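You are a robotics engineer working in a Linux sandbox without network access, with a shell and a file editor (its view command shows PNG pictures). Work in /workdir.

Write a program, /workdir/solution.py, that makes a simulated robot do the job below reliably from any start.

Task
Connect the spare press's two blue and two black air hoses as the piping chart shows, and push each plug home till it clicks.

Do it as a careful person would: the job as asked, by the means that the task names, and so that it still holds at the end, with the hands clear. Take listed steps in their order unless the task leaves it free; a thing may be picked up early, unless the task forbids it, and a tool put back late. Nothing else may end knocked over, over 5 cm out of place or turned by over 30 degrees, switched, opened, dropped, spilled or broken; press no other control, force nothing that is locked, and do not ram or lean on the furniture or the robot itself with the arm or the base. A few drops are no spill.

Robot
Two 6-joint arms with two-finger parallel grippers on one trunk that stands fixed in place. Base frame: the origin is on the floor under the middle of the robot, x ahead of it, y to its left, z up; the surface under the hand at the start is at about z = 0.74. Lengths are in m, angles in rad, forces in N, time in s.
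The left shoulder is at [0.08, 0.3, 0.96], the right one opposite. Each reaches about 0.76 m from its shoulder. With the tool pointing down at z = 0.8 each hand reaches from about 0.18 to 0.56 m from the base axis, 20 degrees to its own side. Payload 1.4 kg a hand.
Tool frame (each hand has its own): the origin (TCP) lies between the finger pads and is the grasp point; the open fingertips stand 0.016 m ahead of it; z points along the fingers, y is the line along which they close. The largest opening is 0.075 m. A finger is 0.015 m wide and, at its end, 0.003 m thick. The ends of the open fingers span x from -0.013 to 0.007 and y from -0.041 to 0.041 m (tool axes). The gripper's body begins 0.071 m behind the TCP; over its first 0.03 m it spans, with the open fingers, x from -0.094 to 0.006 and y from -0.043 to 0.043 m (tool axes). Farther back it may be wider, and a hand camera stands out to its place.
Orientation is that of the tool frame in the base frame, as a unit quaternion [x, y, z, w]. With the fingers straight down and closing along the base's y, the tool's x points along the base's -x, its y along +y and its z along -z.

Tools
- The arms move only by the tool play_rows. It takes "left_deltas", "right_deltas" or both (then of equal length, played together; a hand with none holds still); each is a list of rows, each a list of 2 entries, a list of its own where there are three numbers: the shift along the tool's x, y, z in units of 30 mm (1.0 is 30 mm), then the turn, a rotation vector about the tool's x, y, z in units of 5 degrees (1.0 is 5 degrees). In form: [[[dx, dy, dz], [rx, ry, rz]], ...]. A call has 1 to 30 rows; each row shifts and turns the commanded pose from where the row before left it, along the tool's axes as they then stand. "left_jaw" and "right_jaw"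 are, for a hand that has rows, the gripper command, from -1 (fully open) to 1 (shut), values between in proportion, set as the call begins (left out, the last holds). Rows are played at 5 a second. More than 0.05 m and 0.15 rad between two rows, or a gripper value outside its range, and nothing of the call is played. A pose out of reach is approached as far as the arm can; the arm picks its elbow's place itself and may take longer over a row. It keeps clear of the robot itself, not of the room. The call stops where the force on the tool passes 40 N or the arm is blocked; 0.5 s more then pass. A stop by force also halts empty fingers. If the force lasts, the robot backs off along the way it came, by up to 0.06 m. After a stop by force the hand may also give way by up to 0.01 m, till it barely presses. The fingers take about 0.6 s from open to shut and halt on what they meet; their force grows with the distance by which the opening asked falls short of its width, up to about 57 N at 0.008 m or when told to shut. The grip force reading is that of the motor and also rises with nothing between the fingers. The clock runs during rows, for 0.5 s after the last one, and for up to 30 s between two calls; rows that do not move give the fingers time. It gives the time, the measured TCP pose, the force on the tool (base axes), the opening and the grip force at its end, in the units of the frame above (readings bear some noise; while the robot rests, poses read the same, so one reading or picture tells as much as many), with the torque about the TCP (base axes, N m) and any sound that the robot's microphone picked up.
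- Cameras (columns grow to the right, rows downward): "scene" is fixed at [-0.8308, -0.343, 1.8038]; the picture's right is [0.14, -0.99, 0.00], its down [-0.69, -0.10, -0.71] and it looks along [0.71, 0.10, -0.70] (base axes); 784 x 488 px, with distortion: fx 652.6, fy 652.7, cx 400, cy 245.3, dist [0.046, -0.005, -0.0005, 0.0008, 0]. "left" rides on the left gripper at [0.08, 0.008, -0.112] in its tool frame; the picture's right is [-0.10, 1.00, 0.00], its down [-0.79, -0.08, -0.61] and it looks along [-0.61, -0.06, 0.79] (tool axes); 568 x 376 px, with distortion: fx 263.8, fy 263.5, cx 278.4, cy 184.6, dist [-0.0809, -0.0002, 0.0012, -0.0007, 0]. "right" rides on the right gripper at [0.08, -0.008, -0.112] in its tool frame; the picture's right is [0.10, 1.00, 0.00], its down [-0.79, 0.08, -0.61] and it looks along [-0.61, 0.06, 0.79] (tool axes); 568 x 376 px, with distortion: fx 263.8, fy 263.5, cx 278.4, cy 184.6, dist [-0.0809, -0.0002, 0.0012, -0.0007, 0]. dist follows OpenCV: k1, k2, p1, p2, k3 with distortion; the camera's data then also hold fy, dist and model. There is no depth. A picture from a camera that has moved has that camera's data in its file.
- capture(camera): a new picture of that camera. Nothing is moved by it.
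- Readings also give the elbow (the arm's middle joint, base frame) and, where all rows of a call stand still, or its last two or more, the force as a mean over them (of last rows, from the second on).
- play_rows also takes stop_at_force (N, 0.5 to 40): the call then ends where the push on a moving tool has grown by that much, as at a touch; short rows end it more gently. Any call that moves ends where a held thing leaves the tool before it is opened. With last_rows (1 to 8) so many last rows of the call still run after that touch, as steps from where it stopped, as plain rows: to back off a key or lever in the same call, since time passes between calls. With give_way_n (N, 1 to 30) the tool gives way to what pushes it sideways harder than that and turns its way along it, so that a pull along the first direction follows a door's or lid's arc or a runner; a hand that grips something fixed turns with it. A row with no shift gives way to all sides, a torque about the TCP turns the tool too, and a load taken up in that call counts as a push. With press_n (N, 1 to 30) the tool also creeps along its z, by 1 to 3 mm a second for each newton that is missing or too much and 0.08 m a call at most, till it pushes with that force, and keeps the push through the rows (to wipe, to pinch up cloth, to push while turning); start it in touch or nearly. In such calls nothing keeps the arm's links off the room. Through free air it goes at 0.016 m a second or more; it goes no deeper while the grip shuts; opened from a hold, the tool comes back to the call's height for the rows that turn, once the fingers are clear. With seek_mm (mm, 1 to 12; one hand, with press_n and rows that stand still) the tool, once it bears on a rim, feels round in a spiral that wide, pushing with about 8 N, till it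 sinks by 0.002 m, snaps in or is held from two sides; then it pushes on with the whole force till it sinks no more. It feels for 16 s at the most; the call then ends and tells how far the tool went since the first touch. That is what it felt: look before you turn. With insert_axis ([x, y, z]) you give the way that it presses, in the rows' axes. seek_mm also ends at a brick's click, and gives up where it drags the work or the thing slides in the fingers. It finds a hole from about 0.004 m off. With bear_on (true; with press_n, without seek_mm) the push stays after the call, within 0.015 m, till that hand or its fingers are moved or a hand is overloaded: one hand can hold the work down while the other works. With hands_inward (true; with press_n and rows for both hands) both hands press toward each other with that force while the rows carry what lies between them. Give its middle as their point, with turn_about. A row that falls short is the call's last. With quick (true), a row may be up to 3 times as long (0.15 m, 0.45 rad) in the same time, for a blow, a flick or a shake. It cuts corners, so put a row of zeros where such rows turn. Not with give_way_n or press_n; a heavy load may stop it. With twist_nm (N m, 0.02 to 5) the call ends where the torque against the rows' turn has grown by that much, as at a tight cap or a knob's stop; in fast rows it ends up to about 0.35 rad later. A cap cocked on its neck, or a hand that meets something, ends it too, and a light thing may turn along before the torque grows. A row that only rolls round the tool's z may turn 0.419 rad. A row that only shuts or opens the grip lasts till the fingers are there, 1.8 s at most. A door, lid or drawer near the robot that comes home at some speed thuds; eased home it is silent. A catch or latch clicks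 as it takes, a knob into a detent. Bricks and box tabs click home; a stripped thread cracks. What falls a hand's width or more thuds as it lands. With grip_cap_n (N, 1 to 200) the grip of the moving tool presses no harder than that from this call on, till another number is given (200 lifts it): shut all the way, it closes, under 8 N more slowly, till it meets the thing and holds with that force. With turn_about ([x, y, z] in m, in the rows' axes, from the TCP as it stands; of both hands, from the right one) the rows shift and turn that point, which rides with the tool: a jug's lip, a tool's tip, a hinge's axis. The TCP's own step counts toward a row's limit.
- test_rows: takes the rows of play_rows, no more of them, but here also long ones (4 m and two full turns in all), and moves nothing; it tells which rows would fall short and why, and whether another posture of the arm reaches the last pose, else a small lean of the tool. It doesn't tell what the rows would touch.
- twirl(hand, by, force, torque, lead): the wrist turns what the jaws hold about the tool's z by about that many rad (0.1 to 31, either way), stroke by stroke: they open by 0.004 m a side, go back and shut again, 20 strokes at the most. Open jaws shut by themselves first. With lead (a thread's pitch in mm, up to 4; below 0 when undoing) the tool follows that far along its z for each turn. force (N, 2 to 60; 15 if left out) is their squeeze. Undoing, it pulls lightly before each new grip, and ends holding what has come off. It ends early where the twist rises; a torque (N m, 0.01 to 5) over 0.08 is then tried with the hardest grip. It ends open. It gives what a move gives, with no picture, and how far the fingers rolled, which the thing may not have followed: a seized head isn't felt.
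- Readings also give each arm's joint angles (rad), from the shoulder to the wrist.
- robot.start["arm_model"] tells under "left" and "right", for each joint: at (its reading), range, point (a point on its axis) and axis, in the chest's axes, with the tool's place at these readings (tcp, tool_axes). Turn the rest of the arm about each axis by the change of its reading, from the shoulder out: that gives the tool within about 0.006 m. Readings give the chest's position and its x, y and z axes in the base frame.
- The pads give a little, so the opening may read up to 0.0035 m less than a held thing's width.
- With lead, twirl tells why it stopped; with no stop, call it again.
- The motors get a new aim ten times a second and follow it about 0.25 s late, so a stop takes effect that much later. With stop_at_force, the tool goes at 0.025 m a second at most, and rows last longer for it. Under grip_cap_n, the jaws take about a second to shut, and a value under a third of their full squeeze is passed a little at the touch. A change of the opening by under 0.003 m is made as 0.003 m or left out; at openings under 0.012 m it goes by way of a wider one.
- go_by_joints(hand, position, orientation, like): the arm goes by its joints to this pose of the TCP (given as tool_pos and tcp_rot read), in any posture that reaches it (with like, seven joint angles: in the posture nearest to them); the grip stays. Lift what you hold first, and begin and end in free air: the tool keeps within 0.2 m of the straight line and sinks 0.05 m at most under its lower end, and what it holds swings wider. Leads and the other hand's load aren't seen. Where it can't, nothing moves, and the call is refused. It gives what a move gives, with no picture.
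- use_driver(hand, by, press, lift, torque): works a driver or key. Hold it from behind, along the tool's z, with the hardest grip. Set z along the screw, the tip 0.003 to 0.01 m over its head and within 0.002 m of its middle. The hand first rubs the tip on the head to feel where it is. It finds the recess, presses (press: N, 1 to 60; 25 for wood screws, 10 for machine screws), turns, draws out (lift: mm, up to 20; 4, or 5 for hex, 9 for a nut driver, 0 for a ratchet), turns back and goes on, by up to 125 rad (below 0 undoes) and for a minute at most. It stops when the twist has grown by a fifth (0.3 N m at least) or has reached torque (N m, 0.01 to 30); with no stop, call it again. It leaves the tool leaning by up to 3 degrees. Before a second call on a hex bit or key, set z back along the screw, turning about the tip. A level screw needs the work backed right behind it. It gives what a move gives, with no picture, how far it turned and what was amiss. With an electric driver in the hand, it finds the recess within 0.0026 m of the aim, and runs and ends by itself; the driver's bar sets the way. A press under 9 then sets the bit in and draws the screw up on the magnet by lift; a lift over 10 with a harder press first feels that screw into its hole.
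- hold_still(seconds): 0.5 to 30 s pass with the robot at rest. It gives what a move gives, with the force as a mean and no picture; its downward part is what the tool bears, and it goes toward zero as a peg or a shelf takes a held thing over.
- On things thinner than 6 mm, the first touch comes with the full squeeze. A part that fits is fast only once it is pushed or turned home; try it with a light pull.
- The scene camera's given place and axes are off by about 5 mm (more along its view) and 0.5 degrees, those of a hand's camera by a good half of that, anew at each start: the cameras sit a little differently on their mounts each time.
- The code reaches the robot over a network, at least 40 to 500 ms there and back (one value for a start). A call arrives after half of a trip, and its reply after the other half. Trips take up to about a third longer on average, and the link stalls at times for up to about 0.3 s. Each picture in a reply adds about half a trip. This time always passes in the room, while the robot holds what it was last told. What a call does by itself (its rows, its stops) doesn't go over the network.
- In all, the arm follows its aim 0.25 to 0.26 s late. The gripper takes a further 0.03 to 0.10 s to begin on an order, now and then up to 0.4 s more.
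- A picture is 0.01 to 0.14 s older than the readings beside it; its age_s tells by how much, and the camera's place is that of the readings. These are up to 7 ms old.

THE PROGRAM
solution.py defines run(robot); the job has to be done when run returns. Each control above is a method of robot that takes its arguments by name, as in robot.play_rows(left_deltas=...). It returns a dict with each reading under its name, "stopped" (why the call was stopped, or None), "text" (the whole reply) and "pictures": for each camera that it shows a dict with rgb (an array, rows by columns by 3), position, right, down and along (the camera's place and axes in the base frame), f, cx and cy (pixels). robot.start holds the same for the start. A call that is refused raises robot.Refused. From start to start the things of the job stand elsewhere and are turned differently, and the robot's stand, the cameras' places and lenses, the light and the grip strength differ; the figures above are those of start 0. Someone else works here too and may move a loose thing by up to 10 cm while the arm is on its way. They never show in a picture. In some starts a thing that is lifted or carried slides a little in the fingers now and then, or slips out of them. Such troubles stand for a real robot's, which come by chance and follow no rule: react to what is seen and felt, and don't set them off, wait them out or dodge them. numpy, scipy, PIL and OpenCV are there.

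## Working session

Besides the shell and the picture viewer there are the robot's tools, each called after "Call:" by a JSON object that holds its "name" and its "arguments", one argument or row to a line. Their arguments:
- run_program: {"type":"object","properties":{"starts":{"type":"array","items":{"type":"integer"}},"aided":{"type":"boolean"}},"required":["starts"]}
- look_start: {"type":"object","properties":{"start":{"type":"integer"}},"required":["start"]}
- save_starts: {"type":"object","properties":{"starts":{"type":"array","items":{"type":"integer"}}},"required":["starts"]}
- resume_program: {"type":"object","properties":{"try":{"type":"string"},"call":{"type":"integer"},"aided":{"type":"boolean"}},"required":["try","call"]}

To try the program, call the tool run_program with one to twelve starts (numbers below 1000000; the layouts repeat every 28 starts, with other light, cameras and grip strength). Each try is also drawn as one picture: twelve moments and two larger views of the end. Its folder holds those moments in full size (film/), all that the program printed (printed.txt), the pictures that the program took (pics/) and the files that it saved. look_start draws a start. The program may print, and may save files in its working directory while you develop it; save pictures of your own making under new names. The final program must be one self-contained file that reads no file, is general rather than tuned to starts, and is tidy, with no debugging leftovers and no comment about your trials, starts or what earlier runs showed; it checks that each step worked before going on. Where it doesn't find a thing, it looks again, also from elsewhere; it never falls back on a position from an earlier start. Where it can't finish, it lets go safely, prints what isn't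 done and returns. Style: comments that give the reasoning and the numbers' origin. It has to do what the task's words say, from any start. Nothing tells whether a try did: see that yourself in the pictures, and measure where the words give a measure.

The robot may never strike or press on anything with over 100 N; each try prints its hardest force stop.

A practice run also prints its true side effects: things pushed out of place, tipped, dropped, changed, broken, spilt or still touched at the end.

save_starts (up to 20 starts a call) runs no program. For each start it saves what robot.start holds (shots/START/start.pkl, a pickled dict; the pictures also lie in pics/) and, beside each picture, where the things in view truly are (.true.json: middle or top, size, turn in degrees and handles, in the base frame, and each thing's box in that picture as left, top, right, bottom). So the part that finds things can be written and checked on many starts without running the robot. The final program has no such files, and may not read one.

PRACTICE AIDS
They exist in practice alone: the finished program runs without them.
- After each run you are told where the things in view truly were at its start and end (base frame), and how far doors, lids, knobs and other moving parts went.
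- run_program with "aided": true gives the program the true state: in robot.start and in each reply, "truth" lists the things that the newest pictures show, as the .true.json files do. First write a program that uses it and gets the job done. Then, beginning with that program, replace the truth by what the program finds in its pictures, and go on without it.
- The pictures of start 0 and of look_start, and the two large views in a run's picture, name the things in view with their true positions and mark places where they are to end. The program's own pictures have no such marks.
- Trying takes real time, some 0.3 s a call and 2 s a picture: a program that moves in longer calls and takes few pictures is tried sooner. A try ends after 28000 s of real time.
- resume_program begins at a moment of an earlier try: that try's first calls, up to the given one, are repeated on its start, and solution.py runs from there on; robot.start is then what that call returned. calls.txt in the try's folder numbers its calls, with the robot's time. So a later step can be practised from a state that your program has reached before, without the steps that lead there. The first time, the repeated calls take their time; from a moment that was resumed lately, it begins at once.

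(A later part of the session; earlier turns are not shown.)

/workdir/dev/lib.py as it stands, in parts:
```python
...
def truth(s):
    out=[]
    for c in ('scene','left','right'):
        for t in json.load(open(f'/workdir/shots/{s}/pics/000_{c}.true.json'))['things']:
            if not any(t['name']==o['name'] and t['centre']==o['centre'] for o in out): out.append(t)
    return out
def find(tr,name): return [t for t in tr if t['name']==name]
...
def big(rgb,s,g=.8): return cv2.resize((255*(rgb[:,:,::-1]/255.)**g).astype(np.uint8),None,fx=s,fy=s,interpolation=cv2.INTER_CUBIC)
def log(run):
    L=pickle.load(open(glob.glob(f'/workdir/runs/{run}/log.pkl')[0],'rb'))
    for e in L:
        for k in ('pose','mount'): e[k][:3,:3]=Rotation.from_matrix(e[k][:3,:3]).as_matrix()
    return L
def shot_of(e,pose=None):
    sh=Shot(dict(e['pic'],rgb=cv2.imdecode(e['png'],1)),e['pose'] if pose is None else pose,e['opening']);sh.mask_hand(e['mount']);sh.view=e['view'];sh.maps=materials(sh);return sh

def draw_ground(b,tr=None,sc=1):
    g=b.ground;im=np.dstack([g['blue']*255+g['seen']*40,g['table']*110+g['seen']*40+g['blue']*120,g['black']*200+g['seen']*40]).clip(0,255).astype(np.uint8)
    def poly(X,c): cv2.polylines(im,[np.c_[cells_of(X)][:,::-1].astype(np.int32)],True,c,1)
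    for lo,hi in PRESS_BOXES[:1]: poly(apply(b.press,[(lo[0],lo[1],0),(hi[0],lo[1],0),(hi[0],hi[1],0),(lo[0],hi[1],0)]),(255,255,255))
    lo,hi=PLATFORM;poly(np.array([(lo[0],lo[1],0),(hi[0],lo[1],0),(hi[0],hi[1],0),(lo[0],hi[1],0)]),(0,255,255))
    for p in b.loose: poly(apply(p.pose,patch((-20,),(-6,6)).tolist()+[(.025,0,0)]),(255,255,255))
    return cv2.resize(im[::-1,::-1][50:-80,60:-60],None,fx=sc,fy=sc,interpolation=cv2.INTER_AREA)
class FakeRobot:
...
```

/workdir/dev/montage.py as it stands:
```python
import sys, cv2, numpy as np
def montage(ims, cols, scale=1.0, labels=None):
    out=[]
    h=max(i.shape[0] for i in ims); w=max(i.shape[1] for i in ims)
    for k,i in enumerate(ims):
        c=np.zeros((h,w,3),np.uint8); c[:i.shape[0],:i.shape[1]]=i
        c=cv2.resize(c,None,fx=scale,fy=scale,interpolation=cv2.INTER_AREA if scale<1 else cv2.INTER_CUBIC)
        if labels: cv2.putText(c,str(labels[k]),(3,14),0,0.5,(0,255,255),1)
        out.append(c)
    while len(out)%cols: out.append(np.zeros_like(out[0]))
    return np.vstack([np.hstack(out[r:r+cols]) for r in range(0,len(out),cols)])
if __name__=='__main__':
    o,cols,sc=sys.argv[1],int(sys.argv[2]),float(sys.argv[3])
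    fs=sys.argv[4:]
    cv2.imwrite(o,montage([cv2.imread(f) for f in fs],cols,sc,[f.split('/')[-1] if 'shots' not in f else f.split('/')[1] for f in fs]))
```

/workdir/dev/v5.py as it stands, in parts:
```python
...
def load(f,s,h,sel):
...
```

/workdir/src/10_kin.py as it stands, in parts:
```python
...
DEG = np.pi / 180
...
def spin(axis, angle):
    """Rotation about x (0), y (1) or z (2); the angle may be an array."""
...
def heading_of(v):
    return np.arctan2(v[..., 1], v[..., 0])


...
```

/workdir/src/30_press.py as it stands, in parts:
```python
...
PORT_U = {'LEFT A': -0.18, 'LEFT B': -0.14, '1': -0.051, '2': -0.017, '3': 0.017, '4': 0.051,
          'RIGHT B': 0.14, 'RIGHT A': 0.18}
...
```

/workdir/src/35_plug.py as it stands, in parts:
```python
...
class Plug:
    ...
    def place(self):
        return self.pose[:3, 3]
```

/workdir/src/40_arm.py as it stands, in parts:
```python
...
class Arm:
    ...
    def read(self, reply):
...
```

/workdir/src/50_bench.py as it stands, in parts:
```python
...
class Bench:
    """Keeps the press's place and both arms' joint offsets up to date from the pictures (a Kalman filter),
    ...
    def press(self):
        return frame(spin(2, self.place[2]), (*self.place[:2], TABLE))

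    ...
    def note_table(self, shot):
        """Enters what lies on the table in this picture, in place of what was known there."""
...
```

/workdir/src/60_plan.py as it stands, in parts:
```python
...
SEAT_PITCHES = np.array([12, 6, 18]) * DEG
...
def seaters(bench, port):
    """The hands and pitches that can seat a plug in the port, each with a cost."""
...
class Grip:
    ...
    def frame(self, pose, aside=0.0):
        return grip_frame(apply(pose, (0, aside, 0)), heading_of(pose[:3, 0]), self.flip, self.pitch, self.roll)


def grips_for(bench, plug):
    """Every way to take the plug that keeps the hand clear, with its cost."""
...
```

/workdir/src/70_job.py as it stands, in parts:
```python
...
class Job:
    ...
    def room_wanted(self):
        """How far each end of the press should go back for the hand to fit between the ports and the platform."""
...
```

```bash
cd /workdir; cat dev/hook.py dev/build.sh dev/last.py; sed -n 150,230p runs/022_start2/log.txt | cut -c1-200
```

```text
# ================= development only
import pickle as _pk, traceback as _tb, time as _time, sys as _sys
np.set_printoptions(precision=4,suppress=True,linewidth=200)
LOG=[];NOW={'n':0,'truth':None};_OUT=open('log.txt','w')
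def say(*a): print('[%d]'%NOW['n'],*[np.round(x,4) if isinstance(x,(float,np.floating)) else x for x in a],file=_OUT,flush=True)
class Tap:
    def __init__(s,r): s._r=r;s.start=r.start;s.Refused=r.Refused
    def __getattr__(s,k):
        f=getattr(s._r,k)
        def g(**a):
            r=f(**a);NOW['n']+=1
            if k=='capture': NOW['truth']=r.get('truth');NOW['pic']=r['pictures'][a['camera']]
            else:
                x=[l for l in r['text'].split('\n') if not l.startswith(('left_','right_','chest','time','stops so')) and 'allow a turn' not in l]
                if x: say('   >',[l[:150] for l in x])
            return r
        return g
_look=Arm.look
def _logged(arm):
    sh=_look(arm);b=NOW['bench']
    LOG.append(dict(n=NOW['n'],hand=arm.hand,pic={k:v for k,v in NOW['pic'].items() if k!='rgb'},png=cv2.imencode('.png',NOW['pic']['rgb'])[1],pose=sh.pose,view=None,opening=sh.opening,mount=arm.mount,q=arm.q,error=arm.error,place=b.place,truth=NOW['truth'],tool=arm.pose,plugged=set(b.plugged),held=arm.held))
    return sh
Arm.look=_logged
def _wrap(cls,name,before=None,after=None):
    f=getattr(cls,name)
    def g(s,*a,**k):
        if before: before(s,*a,**k)
        r=f(s,*a,**k)
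        if after: after(s,r,*a,**k)
        return r
    setattr(cls,name,g)
def _b(s,r,*a,**k): NOW['bench']=s
_wrap(Bench,'__init__',after=_b)
def _b(s,r,*a,**k): LOG[-1].update(pose=r.pose,view=r.view,place=s.place)
_wrap(Bench,'look',after=_b)
def _dir(t): y=(t['yaw']-90)*DEG;s=np.sin(t['tilt']*DEG);return np.array([np.cos(y)*s,np.sin(y)*s,-np.cos(t["tilt"]*DEG)])
def uvh(T): b=NOW['bench'];u,v,z=apply(inverse(b.press),T[:3,3])*1e3;return '(%d,%d,%d)'%(u,v,wrap(heading_of(T[:3,0])-b.place[2]-np.pi/2)/DEG)
def loose(): return ' '.join(p.colour[2]+uvh(p.pose)+'%.1f'%p.crowding for p in NOW['bench'].loose)
def true_plug(c):
    T=[t for t in NOW['truth'] or [] if 'plug' in t['name']]
    return min(T,key=lambda t:np.linalg.norm(t['centre']-c)) if T else None
def true_press():
    T=[t for t in NOW['truth'] or [] if t['name']=='spare press']
    return frame(spin(2,T[0]['yaw']*DEG),[*T[0]['centre'][:2],.74]) if T else None
def _b(s,r,port):
    t=true_plug((s.arm.pose@s.arm.held)[:3,3]);P=true_press();x=''
    if t and P is not None: x=' true %s dir %s press %s'%(((apply(inverse(P),t['centre']+.02*_dir(t))-mouth(port))*1e3).round(1),(_dir(t)@P[:3,:3]/DEG)[::2].round(),(P[:2,3]*1e3).round())
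    say('  tip',(r[0]*1e3).round(1),((inverse(r[1])@s.arm.pose@s.arm.held)[:3,0]/DEG)[::2].round(),'' if LOG[-1]['view'] is not None else 'NOVIEW',x)
_wrap(Handling,'depth',after=_b)
def _a(s): g=s.grip;say('take',g.plug.colour,uvh(g.plug.pose),g.hand,'flip',g.flip,'pitch %d roll %d'%(round(g.pitch/DEG),round(g.roll/DEG)),'crowd %.2f'%g.plug.crowding)
def _b(s,r):
    a=s.arm;t=true_plug((a.pose@a.held)[:3,3])
    say(' held',(a.held[:3,3]*1e3).round(1),'tilt %.1f'%(np.arcsin((a.pose@a.held)[2,0])/DEG),'true',t and (t['tilt']-90,t['centre'][2]),'w',a.opening,'bias',(s.bias[:3,3]*1e3).round(1),'faces',np.array(s.grip.plug.faces)*1e3,'crowd %.2f'%s.grip.plug.crowding)
_wrap(Handling,'take',_a,_b)
_wrap(Handling,'lay',lambda s,spot,*a,**k:say('lay',uvh(spot),a))
_wrap(Handling,'seat',lambda s,port:say('seat',port))
_wrap(Handling,'touch_down',after=lambda s,r,goal:say('  touch',r,((s.arm.pose[:3,3]-goal[:3,3])*1e3).round(1)))
def _a(s): s._h=s.arm.held
def _b(s,r):
    if s._h is not s.arm.held: say('  SLID',(untwist(inverse(s._h)@s.arm.held)/np.repeat([DEG,MM],3)).round(1))
_wrap(Handling,'look',_a,_b)
def _b(s,r,line,point,force): NOW['F']=np.linalg.norm(force);r and say('  push',NOW['F'],r)
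_wrap(Arm,'push',after=_b)
_wrap(Handling,'release',lambda s:say('  release, last F',NOW.get('F')))
_wrap(Job,'scan',after=lambda s,r,*a,**k:say('scan',loose()))
def save(): _pk.dump(LOG,open('log.pkl','wb'))
VERB=False
def _b(s,r,poses,*a,**k):
    if VERB: say('    follow',((s.pose[:3,3]-poses[-1][:3,3])*1e3).round(1),'dq',((s.q-s.joints(poses)[-1])*1e3).round(),'turn',((s.joints(poses)[-1]-s._q)*1e3).round(),'lag',(s.lag*1e3).round().ravel().astype(int))
def _a(s,*a,**k): s._q=s.q
_wrap(Arm,'follow',_a,_b)
def _b(s,r,port,d):
    b=s.bench;P=true_press();say('shoved',port,d,'F',NOW.get('F'),'moved',(untwist(inverse(b.chart)@b.press)/np.repeat([DEG,MM],3))[2:5].round(1),'err',None if P is None else ((b.press-P)[:2,3]*1e3).round(1),'room',[round(1e3*max(seat_room(b,h,p,SEAT_PITCHES[1]) for h in SIDE)) for p in PORT_U])
_wrap(Job,'shove',after=_b)
_wrap(Job,'room_wanted',after=lambda s,r:say('room wanted',r))
_wrap(Job,'recover',lambda s:say('SETBACK',_sys.exc_info()[1],_tb.extract_tb(_sys.exc_info()[2])[-1].name))
def run(robot):
    robot=Tap(robot);j=Job(robot);t0=_time.process_time()
    try: j.run()
    except Exception: _tb.print_exc(file=_sys.stdout,limit=-3)
    print('plugged',sorted(j.bench.plugged),'cpu %d'%(_time.process_time()-t0));save()
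cd /workdir; cat src/*.py dev/hook.py $1 > solution.py; python3 -m pyflakes solution.py 2>/dev/null | grep -v redefinition | head; python3 -c "compile(open('solution.py').read(),'s','exec')"
# last.py RUN first last [step]: montage of logged pictures
exec(open('dev/lib.py').read())
L=log(sys.argv[1]);idx=eval('list(range(len(L)))[%s]'%sys.argv[2]) if ':' in sys.argv[2] else eval(sys.argv[2])
crop=len(sys.argv)>3 and sys.argv[3]=='c';ims=[]
for i in idx:
    e=L[i];sh=Shot(dict(e['pic'],rgb=cv2.imdecode(e['png'],1)),e['pose'],e['opening']);s=2 if crop else 1;im=big(sh.rgb,s)
    if e.get('held') is not None:
        P=inverse(e['held'])@e['mount'];dots(im,sh.project(plug_edges(P[:3,3],'blue').point,P),s,r=6)
    ims.append(im[160:460,420:700] if crop else im)
cv2.imwrite('/tmp/a.png',montage(ims,4 if crop else 3,1 if crop else .66,['%d [%d]'%(i,L[i]['n']) for i in idx]))
[660]    > ['heard: snap']
[661]   tip [-0.4 11.6  1.2] [0. 1.]   true [-0.5  9.3  0.6] dir [ 0. -1.] press [518.  -1.]
[661]   release, last F 18.8
[670] scan a(-300,-356,80)0.6 u(-519,-41,10)0.4 a(170,-86,-30)0.1 u(294,-84,57)0.3 u(485,3,-8)0.4
[670] take black (170,-86,-30) right flip 0 pitch 18 roll 0 crowd 0.14
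[682]   touch True [1.7 0.7 9.5]
[695]   touch True [1.6 0.6 1. ]
[708]   touch True [2.9 0.5 0. ]
[712]  held [-2.2 -0.2 13. ] tilt -2.3 true (1, 0.783) w 0.0119 bias [-3.6 -0.2  2.9] faces [  9. -15.] crowd 0.55
[712] seat 4
[715] SETBACK the plug has turned in the fingers look
[739] scan u(294,-86,57)0.0 u(476,5,-4)0.3 u(-523,-45,4)0.0 a(-298,-355,80)0.5 a(-130,-360,-81)1.0
[739] SETBACK no plug can be taken choose
[759] scan a(-302,-355,80)0.5 a(-139,-362,-79)0.9 u(-525,-41,12)0.3 u(482,9,-6)0.0 a(-93,-362,-71)1.1 u(291,-81,63)0.1
[759] SETBACK no plug can be taken choose
[777] scan a(-302,-355,80)0.5 a(-139,-362,-79)0.9 a(-98,-363,-71)1.1 u(478,12,-6)0.3 u(292,-81,53)0.4 u(-524,-42,10)0.2
[777] SETBACK no plug can be taken choose
[796] scan a(-139,-362,-79)0.9 a(-98,-363,-71)1.1 u(295,-81,59)0.1 u(-524,-42,4)0.0 a(-299,-355,91)0.3 u(482,11,-6)0.1
[796] SETBACK no plug can be taken choose
[814] scan a(-99,-362,-71)1.1 a(-303,-353,79)0.5 a(-140,-360,-81)1.0 u(292,-79,61)0.0 u(481,14,-10)0.6 u(-525,-36,12)0.3
[814] SETBACK no plug can be taken choose
[838] scan a(-99,-362,-71)1.1 a(-304,-352,79)0.5 a(-132,-356,-79)1.0 u(485,5,-6)0.1 u(291,-79,63)0.4 u(-523,-41,8)0.1
[838] SETBACK no plug can be taken choose
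[859] scan a(-99,-362,-71)1.1 a(-135,-357,-79)0.9 a(-299,-355,87)0.5 u(488,6,-6)0.0 u(-524,-42,12)0.4 u(291,-78,57)0.4
[859] SETBACK no plug can be taken choose
[875] scan a(-99,-362,-71)1.1 a(-135,-357,-79)0.9 a(-299,-354,87)0.5 u(-525,-45,6)0.0 u(478,12,-4)0.3 u(291,-80,53)0.4
[875] SETBACK no plug can be taken choose
[891] scan a(-99,-362,-71)1.1 a(-135,-357,-79)0.9 a(-299,-354,87)0.5 u(-523,-44,4)0.0 u(477,12,-4)0.3 u(290,-79,57)0.2
[891] SETBACK no plug can be taken choose
[907] scan a(-99,-361,-71)1.1 u(-525,-42,6)0.0 a(-300,-352,81)0.5 a(-136,-357,-79)1.0 u(476,12,-4)0.3 u(291,-80,55)0.2
[907] SETBACK no plug can be taken choose
[926] scan a(-99,-361,-71)1.1 a(-298,-353,80)0.5 a(-135,-358,-79)0.9 u(475,13,-4)0.3 u(290,-80,53)0.3 u(-523,-40,10)0.2
[926] SETBACK no plug can be taken choose
[947] scan a(-99,-361,-71)1.1 a(-298,-353,80)0.5 a(-135,-358,-79)0.9 u(-524,-43,4)0.0 u(483,7,-6)0.0 u(290,-79,59)0.4
[947] SETBACK no plug can be taken choose
[966] scan a(-99,-361,-71)1.1 a(-298,-353,80)0.5 a(-135,-358,-79)0.9 u(477,14,-4)0.3 u(291,-79,55)0.2 u(-520,-42,8)0.2
[966] SETBACK no plug can be taken choose
[988] scan a(-99,-361,-71)1.1 a(-298,-354,89)0.5 a(-132,-357,-77)0.8 u(484,7,-8)0.0 u(-523,-43,8)0.2 u(289,-80,59)0.4
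[988] SETBACK no plug can be taken choose
[1007] scan a(-99,-361,-71)1.1 a(-300,-355,95)0.4 a(-135,-357,-81)1.0 u(476,11,-4)0.3 u(291,-80,59)0.1 u(-521,-42,8)0.2
[1007] SETBACK no plug can be taken choose
[1029] scan a(-99,-361,-71)1.1 a(-300,-355,97)0.5 a(-134,-358,-79)0.9 u(484,7,-4)0.0 u(-521,-43,8)0.2 u(291,-81,61)0.4
[1029] SETBACK no plug can be taken choose
[1048] scan a(-99,-361,-71)1.1 a(-300,-355,97)0.5 a(-132,-358,-79)0.8 u(477,12,-6)0.2 u(290,-79,57)0.2 u(-522,-41,8)0.2
[1048] SETBACK no plug can be taken choose
[1070] scan a(-99,-361,-71)1.1 a(-132,-358,-79)0.8 a(-301,-354,89)0.4 u(484,8,-4)0.0 u(-522,-42,8)0.2 u(292,-81,61)0.4
[1070] SETBACK no plug can be taken choose
[1089] scan a(-99,-361,-71)1.1 a(-297,-357,97)0.4 a(-128,-359,-79)0.9 u(478,12,-6)0.2 u(290,-79,53)0.3 u(-522,-43,10)0.2
[1089] SETBACK no plug can be taken choose
[1111] scan a(-99,-361,-71)1.1 a(-297,-357,97)0.4 a(-132,-357,-79)1.0 u(485,6,-4)0.0 u(-521,-43,8)0.2 u(290,-79,61)0.4
[1111] SETBACK no plug can be taken choose
[1130] scan a(-99,-361,-71)1.1 a(-297,-357,97)0.4 a(-134,-356,-77)1.0 u(477,11,-6)0.3 u(291,-79,55)0.2 u(-523,-42,8)0.1
[1130] SETBACK no plug can be taken choose
[1154] scan a(-99,-361,-71)1.1 a(-297,-357,97)0.4 a(-134,-356,-77)1.0 u(485,8,-4)0.0 u(290,-78,59)0.3 u(-521,-45,10)0.2
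[1154] SETBACK no plug can be taken choose
[1176] scan a(-99,-361,-71)1.1 a(-297,-357,97)0.4 a(-127,-358,-79)0.9 u(487,8,-6)0.0 u(-523,-43,8)0.2 u(293,-81,59)0.4
[1176] SETBACK no plug can be taken choose
[1195] scan a(-99,-361,-71)1.1 a(-297,-357,97)0.4 a(-127,-358,-79)0.9 u(477,12,-4)0.3 u(291,-80,55)0.3 u(-522,-42,10)0.2
[1195] SETBACK no plug can be taken choose
[1217] scan a(-99,-361,-71)1.1 a(-299,-354,80)0.5 a(-132,-361,-79)0.9 u(484,9,-8)0.0 u(-521,-44,8)0.3 u(289,-78,57)0.4
[1217] SETBACK no plug can be taken choose
[1236] scan a(-99,-361,-71)1.1 a(-299,-354,80)0.5 a(-134,-357,-79)0.9 u(477,11,-6)0.3 u(291,-80,55)0.2 u(-522,-41,8)0.2
[1236] SETBACK no plug can be taken choose
[1257] scan a(-99,-361,-71)1.1 a(-297,-352,80)0.5 a(-134,-357,-79)1.0 u(486,9,-6)0.0 u(-523,-41,12)0.4 u(291,-78,59)0.4
[1257] SETBACK no plug can be taken choose
[1276] scan a(-99,-361,-71)1.1 a(-296,-354,81)0.5 a(-133,-358,-79)0.9 u(477,12,-6)0.3 u(290,-79,55)0.2 u(-522,-40,8)0.3
[1276] SETBACK no plug can be taken choose
[1297] scan a(-99,-361,-71)1.1 a(-295,-352,80)0.5 a(-131,-356,-79)1.0 u(485,8,-6)0.0 u(-524,-41,12)0.4 u(291,-79,63)0.4
[1297] SETBACK no plug can be taken choose
```

View /workdir/runs/022_start2/film.png

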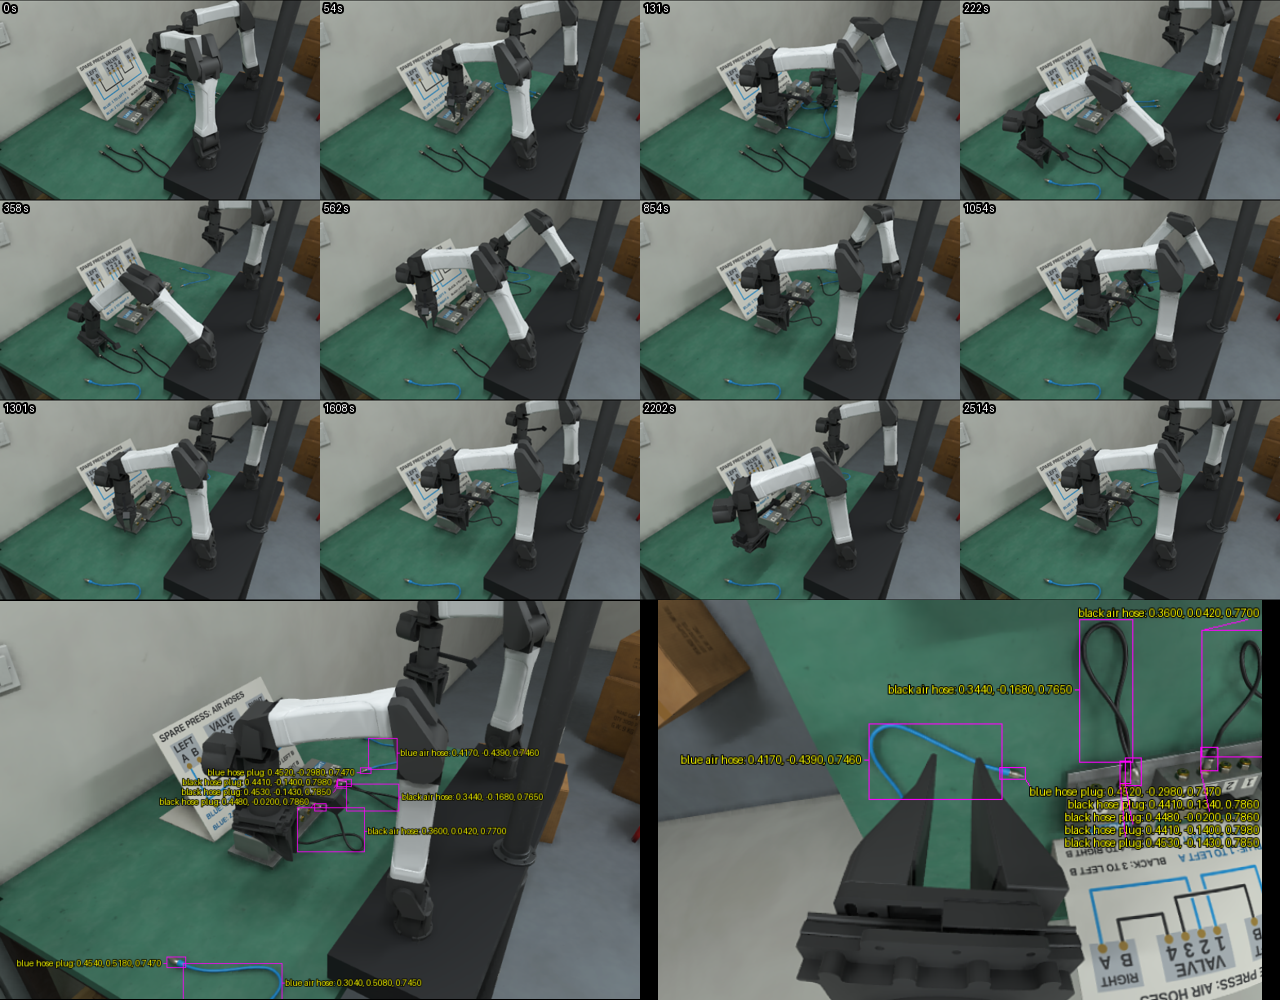

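```bash
cd /workdir; cat dev/lib.py; ls runs/022_start2; python3 - <<'E'
import pickle
L=pickle.load(open('runs/022_start2/log.pkl','rb'))
print([(i,e['n']) for i,e in enumerate(L) if e['n']<760])
E
```

```text
# loads all parts of the program into one namespace for offline work
import glob,pickle,sys,json,time
sys.path.insert(0,'/workdir/dev')
for _f in sorted(glob.glob('/workdir/src/*.py')): exec(compile(open(_f).read(),_f,'exec'))
from montage import montage
np.set_printoptions(precision=4,suppress=True,linewidth=200)
def start(s): return pickle.load(open(f'/workdir/shots/{s}/start.pkl','rb'))
def truth(s):
    out=[]
    for c in ('scene','left','right'):
        for t in json.load(open(f'/workdir/shots/{s}/pics/000_{c}.true.json'))['things']:
            if not any(t['name']==o['name'] and t['centre']==o['centre'] for o in out): out.append(t)
    return out
def find(tr,name): return [t for t in tr if t['name']==name]
def pressT(t): return frame(spin(2,t['yaw']*DEG),[t['centre'][0],t['centre'][1],.74])
def plugdir(t): y=(t['yaw']-90)*DEG;s=np.sin(t['tilt']*DEG);return np.array([np.cos(y)*s,np.sin(y)*s,-np.cos(t["tilt"]*DEG)])
def readT(r,h): return frame(Rotation.from_quat(r[h+'_tcp_rot']).as_matrix(),r[h+'_tool_pos'])
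def camT(p): return frame(np.array([p['right'],p['down'],p['along']]).T,p['position'])
def dots(im,uv,s,col=(0,0,255),r=10):
    for u in (np.asarray(uv).reshape(-1,2)+.5)*s-.5:
        if np.isfinite(u).all() and np.abs(u).max()<1e4: cv2.circle(im,tuple((u*8).round().astype(int)),r,col,-1,cv2.LINE_AA,3)
    return im
def big(rgb,s,g=.8): return cv2.resize((255*(rgb[:,:,::-1]/255.)**g).astype(np.uint8),None,fx=s,fy=s,interpolation=cv2.INTER_CUBIC)
def log(run):
    L=pickle.load(open(glob.glob(f'/workdir/runs/{run}/log.pkl')[0],'rb'))
    for e in L:
        for k in ('pose','mount'): e[k][:3,:3]=Rotation.from_matrix(e[k][:3,:3]).as_matrix()
    return L
def shot_of(e,pose=None):
    sh=Shot(dict(e['pic'],rgb=cv2.imdecode(e['png'],1)),e['pose'] if pose is None else pose,e['opening']);sh.mask_hand(e['mount']);sh.view=e['view'];sh.maps=materials(sh);return sh

def draw_ground(b,tr=None,sc=1):
    g=b.ground;im=np.dstack([g['blue']*255+g['seen']*40,g['table']*110+g['seen']*40+g['blue']*120,g['black']*200+g['seen']*40]).clip(0,255).astype(np.uint8)
    def poly(X,c): cv2.polylines(im,[np.c_[cells_of(X)][:,::-1].astype(np.int32)],True,c,1)
    for lo,hi in PRESS_BOXES[:1]: poly(apply(b.press,[(lo[0],lo[1],0),(hi[0],lo[1],0),(hi[0],hi[1],0),(lo[0],hi[1],0)]),(255,255,255))
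    lo,hi=PLATFORM;poly(np.array([(lo[0],lo[1],0),(hi[0],lo[1],0),(hi[0],hi[1],0),(lo[0],hi[1],0)]),(0,255,255))
    for p in b.loose: poly(apply(p.pose,patch((-20,),(-6,6)).tolist()+[(.025,0,0)]),(255,255,255))
    return cv2.resize(im[::-1,::-1][50:-80,60:-60],None,fx=sc,fy=sc,interpolation=cv2.INTER_AREA)
class FakeRobot:
    def __init__(s,n): s.start=start(n)
calls.txt
film
film.png
log.pkl
log.txt
pics
printed.txt
solution.py
[(0, 1), (1, 2), (2, 3), (3, 8), (4, 10), (5, 12), (6, 14), (7, 17), (8, 19), (9, 21), (10, 23), (11, 26), (12, 28), (13, 30), (14, 32), (15, 34), (16, 37), (17, 39), (18, 41), (19, 45), (20, 47), (21, 56), (22, 64), (23, 67), (24, 81), (25, 83), (26, 85), (27, 88), (28, 93), (29, 95), (30, 103), (31, 106), (32, 120), (33, 122), (34, 124), (35, 127), (36, 129), (37, 132), (38, 134), (39, 143), (40, 152), (41, 155), (42, 171), (43, 173), (44, 175), (45, 177), (46, 182), (47, 184), (48, 192), (49, 204), (50, 207), (51, 221), (52, 223), (53, 225), (54, 227), (55, 229), (56, 232), (57, 234), (58, 243), (59, 255), (60, 266), (61, 275), (62, 278), (63, 280), (64, 282), (65, 284), (66, 286), (67, 288), (68, 291), (69, 293), (70, 297), (71, 299), (72, 307), (73, 310), (74, 325), (75, 327), (76, 329), (77, 331), (78, 334), (79, 336), (80, 342), (81, 345), (82, 357), (83, 359), (84, 361), (85, 365), (86, 367), (87, 373), (88, 376), (89, 379), (90, 381), (91, 383), (92, 387), (93, 390), (94, 394), (95, 400), (96, 403), (97, 408), (98, 413), (99, 415), (100, 417), (101, 420), (102, 422), (103, 431), (104, 434), (105, 437), (106, 439), (107, 441), (108, 445), (109, 449), (110, 453), (111, 456), (112, 459), (113, 462), (114, 466), (115, 470), (116, 474), (117, 480), (118, 483), (119, 486), (120, 490), (121, 494), (122, 498), (123, 504), (124, 507), (125, 513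), (126, 519), (127, 521), (128, 523), (129, 528), (130, 530), (131, 536), (132, 539), (133, 542), (134, 544), (135, 546), (136, 550), (137, 554), (138, 558), (139, 561), (140, 564), (141, 567), (142, 571), (143, 575), (144, 578), (145, 581), (146, 584), (147, 587), (148, 591), (149, 594), (150, 597), (151, 612), (152, 616), (153, 620), (154, 624), (155, 630), (156, 633), (157, 636), (158, 640), (159, 643), (160, 647), (161, 653), (162, 656), (163, 661), (164, 666), (165, 668), (166, 670), (167, 674), (168, 676), (169, 683), (170, 696), (171, 709), (172, 712), (173, 715), (174, 723), (175, 726), (176, 728), (177, 730), (178, 732), (179, 735), (180, 737), (181, 739), (182, 741), (183, 744), (184, 746), (185, 749), (186, 751), (187, 753), (188, 755), (189, 757), (190, 759)]
```

```bash
cd /workdir; python3 dev/last.py 022_start2 "[132,133,135,138,139,141,145,147,148,149,150,151,152,156,157,173]" c
```

```text
(no output)
```

View /tmp/a.png

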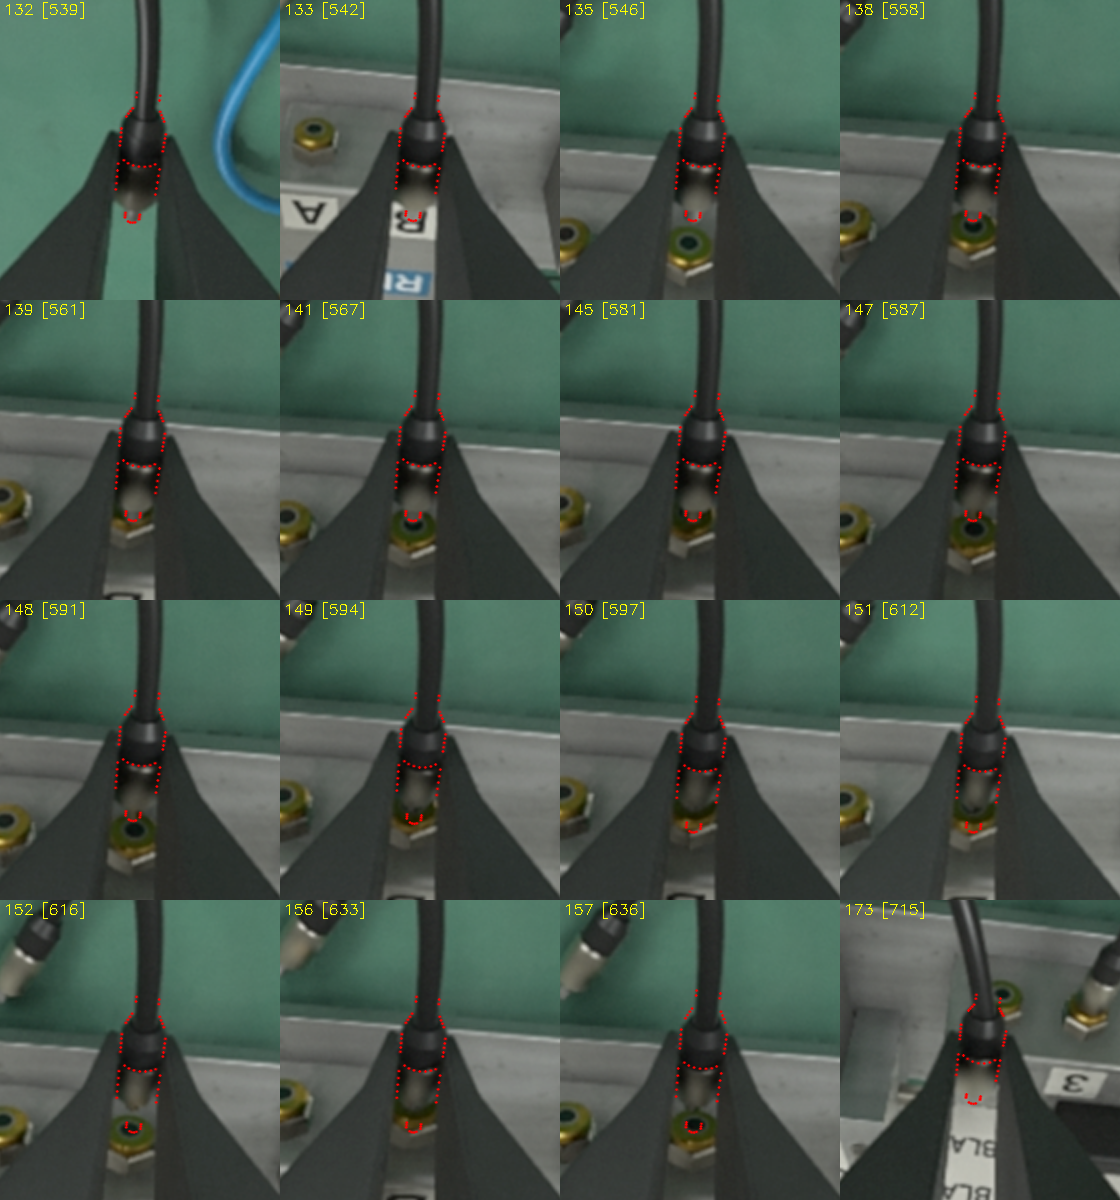

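```bash
cd /workdir; python3 dev/last.py 022_start2 "[55,56,57,58,59,60,167,169,171]"
```

```text
(no output)
```

View /tmp/a.png

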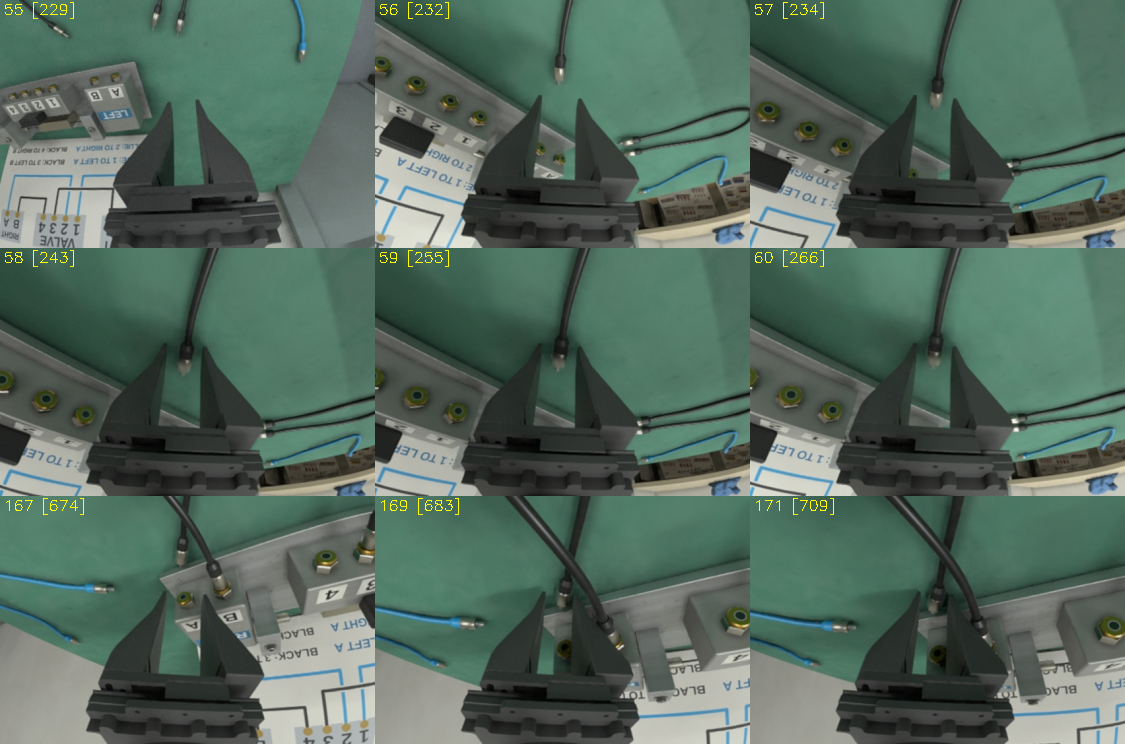

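```bash
cd /workdir; sed -n 262,272p runs/022_start2/calls.txt | cut -c1-260; cat > /tmp/q.py <<'E'
exec(open('dev/lib.py').read())
L=log('022_start2');ims=[]
for i in (58,60,72,87):
    e=L[i];sh=shot_of(e);im=big(sh.rgb,2)
    print(i,e['tool'][:3,3],e['opening'],e['view'] is not None,[ (t['centre'],t['tilt'],t['yaw']) for t in e['truth'] if 'black hose plug' in t['name']],e['q'])
    ims.append(im[100:500,350:800])
cv2.imwrite('/tmp/a.png',montage(ims,2,1,['a']*4))
E
python3 /tmp/q.py
```

```text
262 459.4 s play_rows
263 460.4 s play_rows
264 461.5 s play_rows
265 462.5 s play_rows
266 462.8 s capture
267 464.9 s play_rows
268 466.9 s play_rows
269 467.9 s play_rows
270 470.4 s play_rows
271 472.4 s play_rows
272 474.3 s play_rows
58 [0.3631 0.078  0.7572] 0.0301 True [([0.388, 0.296, 0.747], 91, 69.0), ([0.375, 0.258, 0.747], 95, 61.0), ([0.369, 0.082, 0.747], 91, 132.0), ([0.382, -0.168, 0.747], 95, 41.0)] [ 0.8745  1.0248  1.1705  0.7636 -0.005  -0.1401]
60 [0.3673 0.0843 0.7567] 0.0301 True [([0.388, 0.296, 0.747], 91, 69.0), ([0.375, 0.258, 0.747], 95, 61.0), ([0.369, 0.082, 0.747], 91, 132.0), ([0.382, -0.168, 0.747], 95, 41.0)] [ 0.8755  1.0278  1.1678  0.7309 -0.0054 -0.152 ]
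72 [ 0.3769 -0.1611  0.7571] 0.0297 False [([0.388, 0.296, 0.747], 91, 69.0), ([0.375, 0.258, 0.747], 95, 61.0), ([0.37, 0.08, 0.747], 91, 131.0), ([0.382, -0.168, 0.747], 95, 41.0)] [ 0.3712  0.5912  2.0053  0.4766 -0.1676 -1.1449]
87 [0.3847 0.2974 0.7573] 0.0304 False [([0.388, 0.296, 0.747], 91, 69.0), ([0.375, 0.258, 0.747], 95, 61.0), ([0.517, -0.372, 0.748], 84, 46.0), ([0.327, -0.421, 0.747], 94, -26.0)] [-0.0075  0.5415  2.1078  0.3316 -0.093  -0.356 ]
```

View /tmp/a.png

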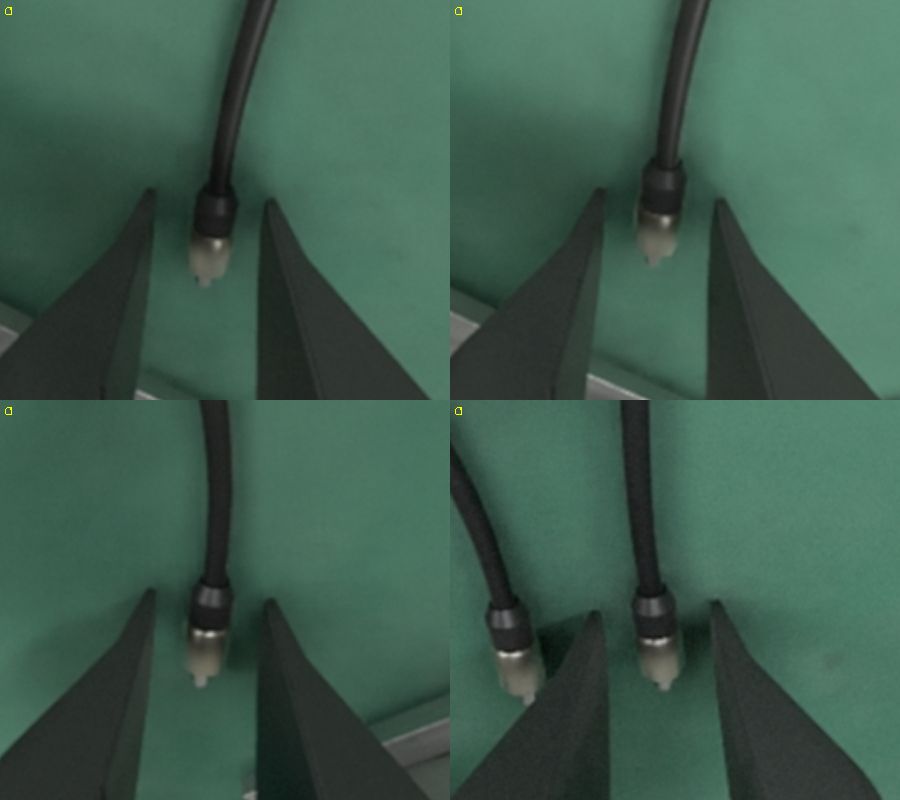

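```bash
cd /workdir; cp solution.py /tmp/sol_dev.py; cat > solution.py <<'E'
def run(robot):
    for i in range(3):
        r=robot.play_rows(right_deltas=[[[0,0,0],[0,0,0]]]*5,right_jaw=1.0)
        print(r['right_width'],r['right_finger_force'],r['right_force'],r['right_tool_pos'],r['stopped'],r['time'])
    robot.capture(camera='right')
E
```

```text
(no output)
```

Call:
{"name": "resume_program", "arguments": {
  "try": "022_start2",
  "call": 266,
  "aided": true
}}

```text
start 2: the program ran to its end; ended at 469 s after 4 calls; force stops 0; side effects: air hose black2 a is still touched; picture: runs/023_start2/film.png
truly, at the start (base frame, m): blue air hose middle [0.35, -0.299, 0.748]; blue hose plug middle [0.239, -0.319, 0.747], turned -90.0 degrees; blue hose plug middle [0.24, -0.276, 0.747], turned -92.0 degrees; blue air hose middle [0.419, -0.265, 0.746]; blue hose plug middle [0.34, -0.195, 0.747], turned -136.0 degrees; blue hose plug middle [0.314, -0.23, 0.747], turned -114.0 degrees; black air hose middle [0.276, 0.312, 0.744]; black hose plug middle [0.388, 0.296, 0.747], turned 69.0 degrees; black hose plug middle [0.375, 0.258, 0.747], turned 61.0 degrees; black air hose middle [0.393, 0.362, 0.744]; black hose plug middle [0.506, 0.377, 0.747], turned 85.0 degrees; black hose plug middle [0.503, 0.337, 0.747], turned 77.0 degrees; spare press middle [0.517, -0.001, 0.787], turned -87.0 degrees; piping chart middle [0.72, -0.017, 0.873], turned -91.0 degrees
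truly, at the end (base frame, m): blue air hose middle [0.417, -0.438, 0.746]; blue hose plug middle [0.457, -0.299, 0.747], turned 150.0 degrees; blue hose plug middle [0.552, -0.483, 0.747], turned 92.0 degrees; blue air hose middle [0.304, 0.508, 0.745]; blue hose plug middle [0.269, 0.65, 0.74], turned -173.0 degrees; blue hose plug middle [0.454, 0.518, 0.747], turned 93.0 degrees; black air hose middle [0.276, 0.312, 0.744]; black hose plug middle [0.388, 0.296, 0.747], turned 69.0 degrees; black hose plug middle [0.375, 0.258, 0.747], turned 61.0 degrees; black air hose middle [0.284, -0.047, 0.745]; black hose plug middle [0.368, 0.083, 0.747], turned 131.0 degrees; black hose plug middle [0.382, -0.168, 0.747], turned 41.0 degrees; spare press middle [0.517, -0.001, 0.787], turned -87.0 degrees; piping chart middle [0.72, -0.017, 0.873], turned -91.0 degrees
0.0123 52.7 [-3.7, -4.6, 5.4] [0.369, 0.0793, 0.758] None 465.0
0.0123 53.1 [-3.2, -3.5, 6.3] [0.369, 0.0793, 0.758] None 466.8
0.0123 53.1 [-3.8, -4.3, 6.4] [0.369, 0.0793, 0.758] None 468.6
```

```bash
ls /workdir/runs | tail -2
```

```text
022_start2
023_start2
```

```bash
cd /workdir; cat dev/p10.py; cat > dev/p13.py <<'E'
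exec(open('dev/lib.py').read())
class P: pass
for s in range(28):
    b=Bench(FakeRobot(s));t=find(truth(s),'spare press')[0];b.place=np.r_[t['centre'][:2],t['yaw']*DEG];b.chart=b.press
    j=Job.__new__(Job);j.bench=b;l,r=j.room_wanted()
    m=b.chart@frame(spin(2,(r-l)/.36),(0,(l+r)/2,0));b.place=np.r_[m[:2,3],heading_of(m[:3,0])]
    row=[]
    for v in (-0.095,-0.13):
      o=''
      for u in np.arange(-.36,.37,.04):
        p=P();p.pose=b.press@frame(spin(2,np.pi/2),(u,v,.007));p.faces=(.015,-.015);p.crowding=0;p.score=1
        g=[(c,g) for g,c in grips_for(b,p)]
        d={h for c,g in g if not g.flip and not g.roll and g.pitch in SEAT_PITCHES and (h:=g.hand)}
        o+='B' if len(d)==2 else d.pop()[0].upper() if d else '+' if g else '.'
      row.append(o)
    se=''.join('B' if len(h:={k[0] for k in seaters(b,p)})==2 else h.pop()[0].upper() if h else '.' for p in PORT_U)
    print('%2d'%s,b.place.round(2),(round(l*1e3),round(r*1e3)),*row,se,flush=True)
E
python3 dev/p13.py
```

```text
exec(open('dev/lib.py').read())
def sd(X,box):
    d=np.maximum(box[0]-X,X-box[1]);return np.linalg.norm(np.maximum(d,0),axis=-1)+np.minimum(d.max(-1),0)
H=hand_points(.013)
for p in (0,3,6,12,18):
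    print(p,[round(1e3*min(sd(apply(port_frame(port,.01)@inverse(usual_hold(0,p*DEG)),H),bx).min() for bx in PRESS_BOXES),1) for port in PORT_U])
for s in range(28):
    t=find(truth(s),'spare press')[0];c=(find(truth(s),'piping chart')+[t])[0];T0=pressT(t)
    if abs(T0[1,3])<.2: continue
    h='left' if T0[1,3]>0 else 'right'
    corner=apply(inverse(T0),(.16,.43*SIDE[h],0))
    CT=pressT(c);gap=apply(inverse(T0)@CT,[(-.21,-.0965,0),(.21,-.0965,0)])
    out=[]
    for p in (3,6,12):
        for back in np.arange(0,.08,.002):
            T=shifted(T0,T0[:3,1]*back)
            Ps=[T@port_frame(port,d)@inverse(usual_hold(0,p*DEG)) for port in PORT_U for d in (-.005,)]
            if min(sd(apply(P,H),PLATFORM).min() for P in Ps)>.005: break
        out.append((round(back*1e3),round(float(min(joint_room(joints_for(h,P)) for P in Ps)),2)))
    print(s,h[0],(corner[:2]*1e3).round(),out,'chart',(gap[:,:2]*1e3).round().ravel())
 0 [ 0.33 -0.39 -2.13] (0, 6) BBBBBRRRR.....RRRRR BBBBBBR++++...+RRRR RRRRRRRR
 1 [ 0.3   0.48 -0.61] (24, 36) LLLL.....LLLLLLLLLL LLL+++...+LLLLLLLLL LLLLLLLL
 2 [ 0.52 -0.   -1.52] (0, 0) LLLLLLBBBBBBRRRRRRR LLLLLLBBBBBBBRRRRRR LLBBBBRR
 3 [ 0.33 -0.42 -2.27] (24, 24) RRRRRRRRR+....+RRRR BBBBRRRR+++...+RRRR RRRRRRRR
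 4 [ 0.51  0.04 -1.71] (0, 0) LLLLLLLLBBBBBBRRRRR LLLLLLLLBBBBBBBRRRR LLLBBBBB
 5 [ 0.33 -0.39 -2.17] (0, 24) BBBBRRRRR+....+RRRR BBBBBBRR+++...+RRRR RRRRRRRR
 6 [ 0.5   0.03 -1.68] (0, 0) LLLLLLLLBBBBBBRRRRR LLLLLLLBBBBBBBBRRRR LLBBBBBR
 7 [ 0.49  0.01 -1.34] (0, 0) LLLLLBBBBBBBRRRRRRR LLLLBBBBBBBBRRRRRRR LBBBBBRR
 8 [ 0.53  0.02 -1.64] (0, 0) LLLLLLLLBBBBBRRRRRR LLLLLLLBBBBBBBRRRRR LLBBBBRR
 9 [ 0.27  0.48 -0.91] (36, 42) LLLLLLL.....LLLLLLL LLLLLL+...+++LLLLBB LLLLLLLL
10 [ 0.5  -0.01 -1.52] (0, 0) LLLLLLBBBBBBRRRRRRR LLLLLBBBBBBBBRRRRRR LLBBBBRR
11 [ 0.28  0.49 -0.89] (30, 48) LLLLLLL....+LLLLLLL LLLLLL+...+++LLLLBB LLLLLLLL
12 [ 0.33 -0.42 -2.32] (6, 12) RRRRRRRRRR.....RRRR BBRRRRRRR++...++RRR RRRRRRRR
13 [ 0.28  0.47 -0.91] (48, 30) LLLLLL+....+LLLLLLL LLLLLL+...+++LLLBBB LLLLLLLL
14 [ 0.3  -0.46 -2.25] (36, 36) RRRRRRRR+....RRRRRR BBRRRRR+++...+RRRRR RRRRRRRR
15 [ 0.54  0.   -1.59] (0, 0) LLLLLLLBBBBBRRRRRRR LLLLLLLBBBBBBRRRRRR LLBBBBRR
16 [ 0.3  -0.46 -2.46] (42, 36) RRRRRRRRR+.....RRRR RRRRRRRRR+....++RRR RRRRRRRR
17 [ 0.29  0.48 -0.91] (18, 24) LLLLLLL....+LLLLLLL LLLLLL+...+++LLLLBB LLLLLLLL
18 [ 0.31 -0.47 -2.37] (36, 42) RRRRRRRRR+....RRRRR RRRRRRRR++...++RRRR RRRRRRRR
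19 [ 0.52  0.02 -1.48] (0, 0) LLLLLLLBBBBBRRRRRRR LLLLLLBBBBBBBRRRRRR LLBBBBRR
20 [ 0.3  -0.45 -2.08] (24, 48) BBBRRRR.....RRRRRRR BBBBR++++...+RRRRRR RRRRRRRR
21 [ 0.27  0.49 -0.99] (42, 36) LLLLLLLL....+LLLLLB LLLLLLL+...+++LLBBB LLLLLLLL
22 [ 0.31 -0.45 -2.2 ] (12, 36) BRRRRRRR+....RRRRRR BBBBRRR+++...+RRRRR RRRRRRRR
23 [ 0.52  0.02 -1.54] (0, 0) LLLLLLLBBBBBRRRRRRR LLLLLLBBBBBBBRRRRRR LLBBBBRR
24 [ 0.51  0.03 -1.38] (0, 0) LLLLLLBBBBBBRRRRRRR LLLLLBBBBBBBBRRRRRR LLBBBBRR
25 [ 0.31 -0.45 -2.3 ] (42, 36) RRRRRRRRR.....RRRRR BBRRRRRR++...++RRRR RRRRRRRR
26 [ 0.28  0.49 -0.73] (24, 12) LLLLLL....+LLLLLLLL LLLLL++...++LLLLLLL LLLLLLLL
27 [ 0.33 -0.43 -2.4 ] (0, 36) RRRRRRRRRR.....RRRR RRRRRRRRR++...++RRR RRRRRRRR
```

```bash
cd /workdir; cat > dev/maps.py <<'E'
# maps.py RUN start_no idx,idx,...: ground maps as they stood after those pictures
exec(open('dev/lib.py').read())
L=log(sys.argv[1]);idx=eval(sys.argv[2]);b=Bench(FakeRobot(0));ims=[]
for i,e in enumerate(L[:max(idx)+1]):
    if e['place'] is None or e['held'] is not None: continue
    b.place=e['place'];b.plugged=e['plugged']
    if any(0<=k-i<12 for k in idx): b.note_table(shot_of(e))
    if i in idx: ims.append(draw_ground(b)[100:440,40:720])
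cv2.imwrite('/tmp/a.png',montage(ims,2,.9,['%d [%d]'%(i,L[i]['n']) for i in idx]))
E
python3 dev/maps.py 022_start2 "[18,27,36,45,55,77,84,100]"
```

```text
(no output)
```

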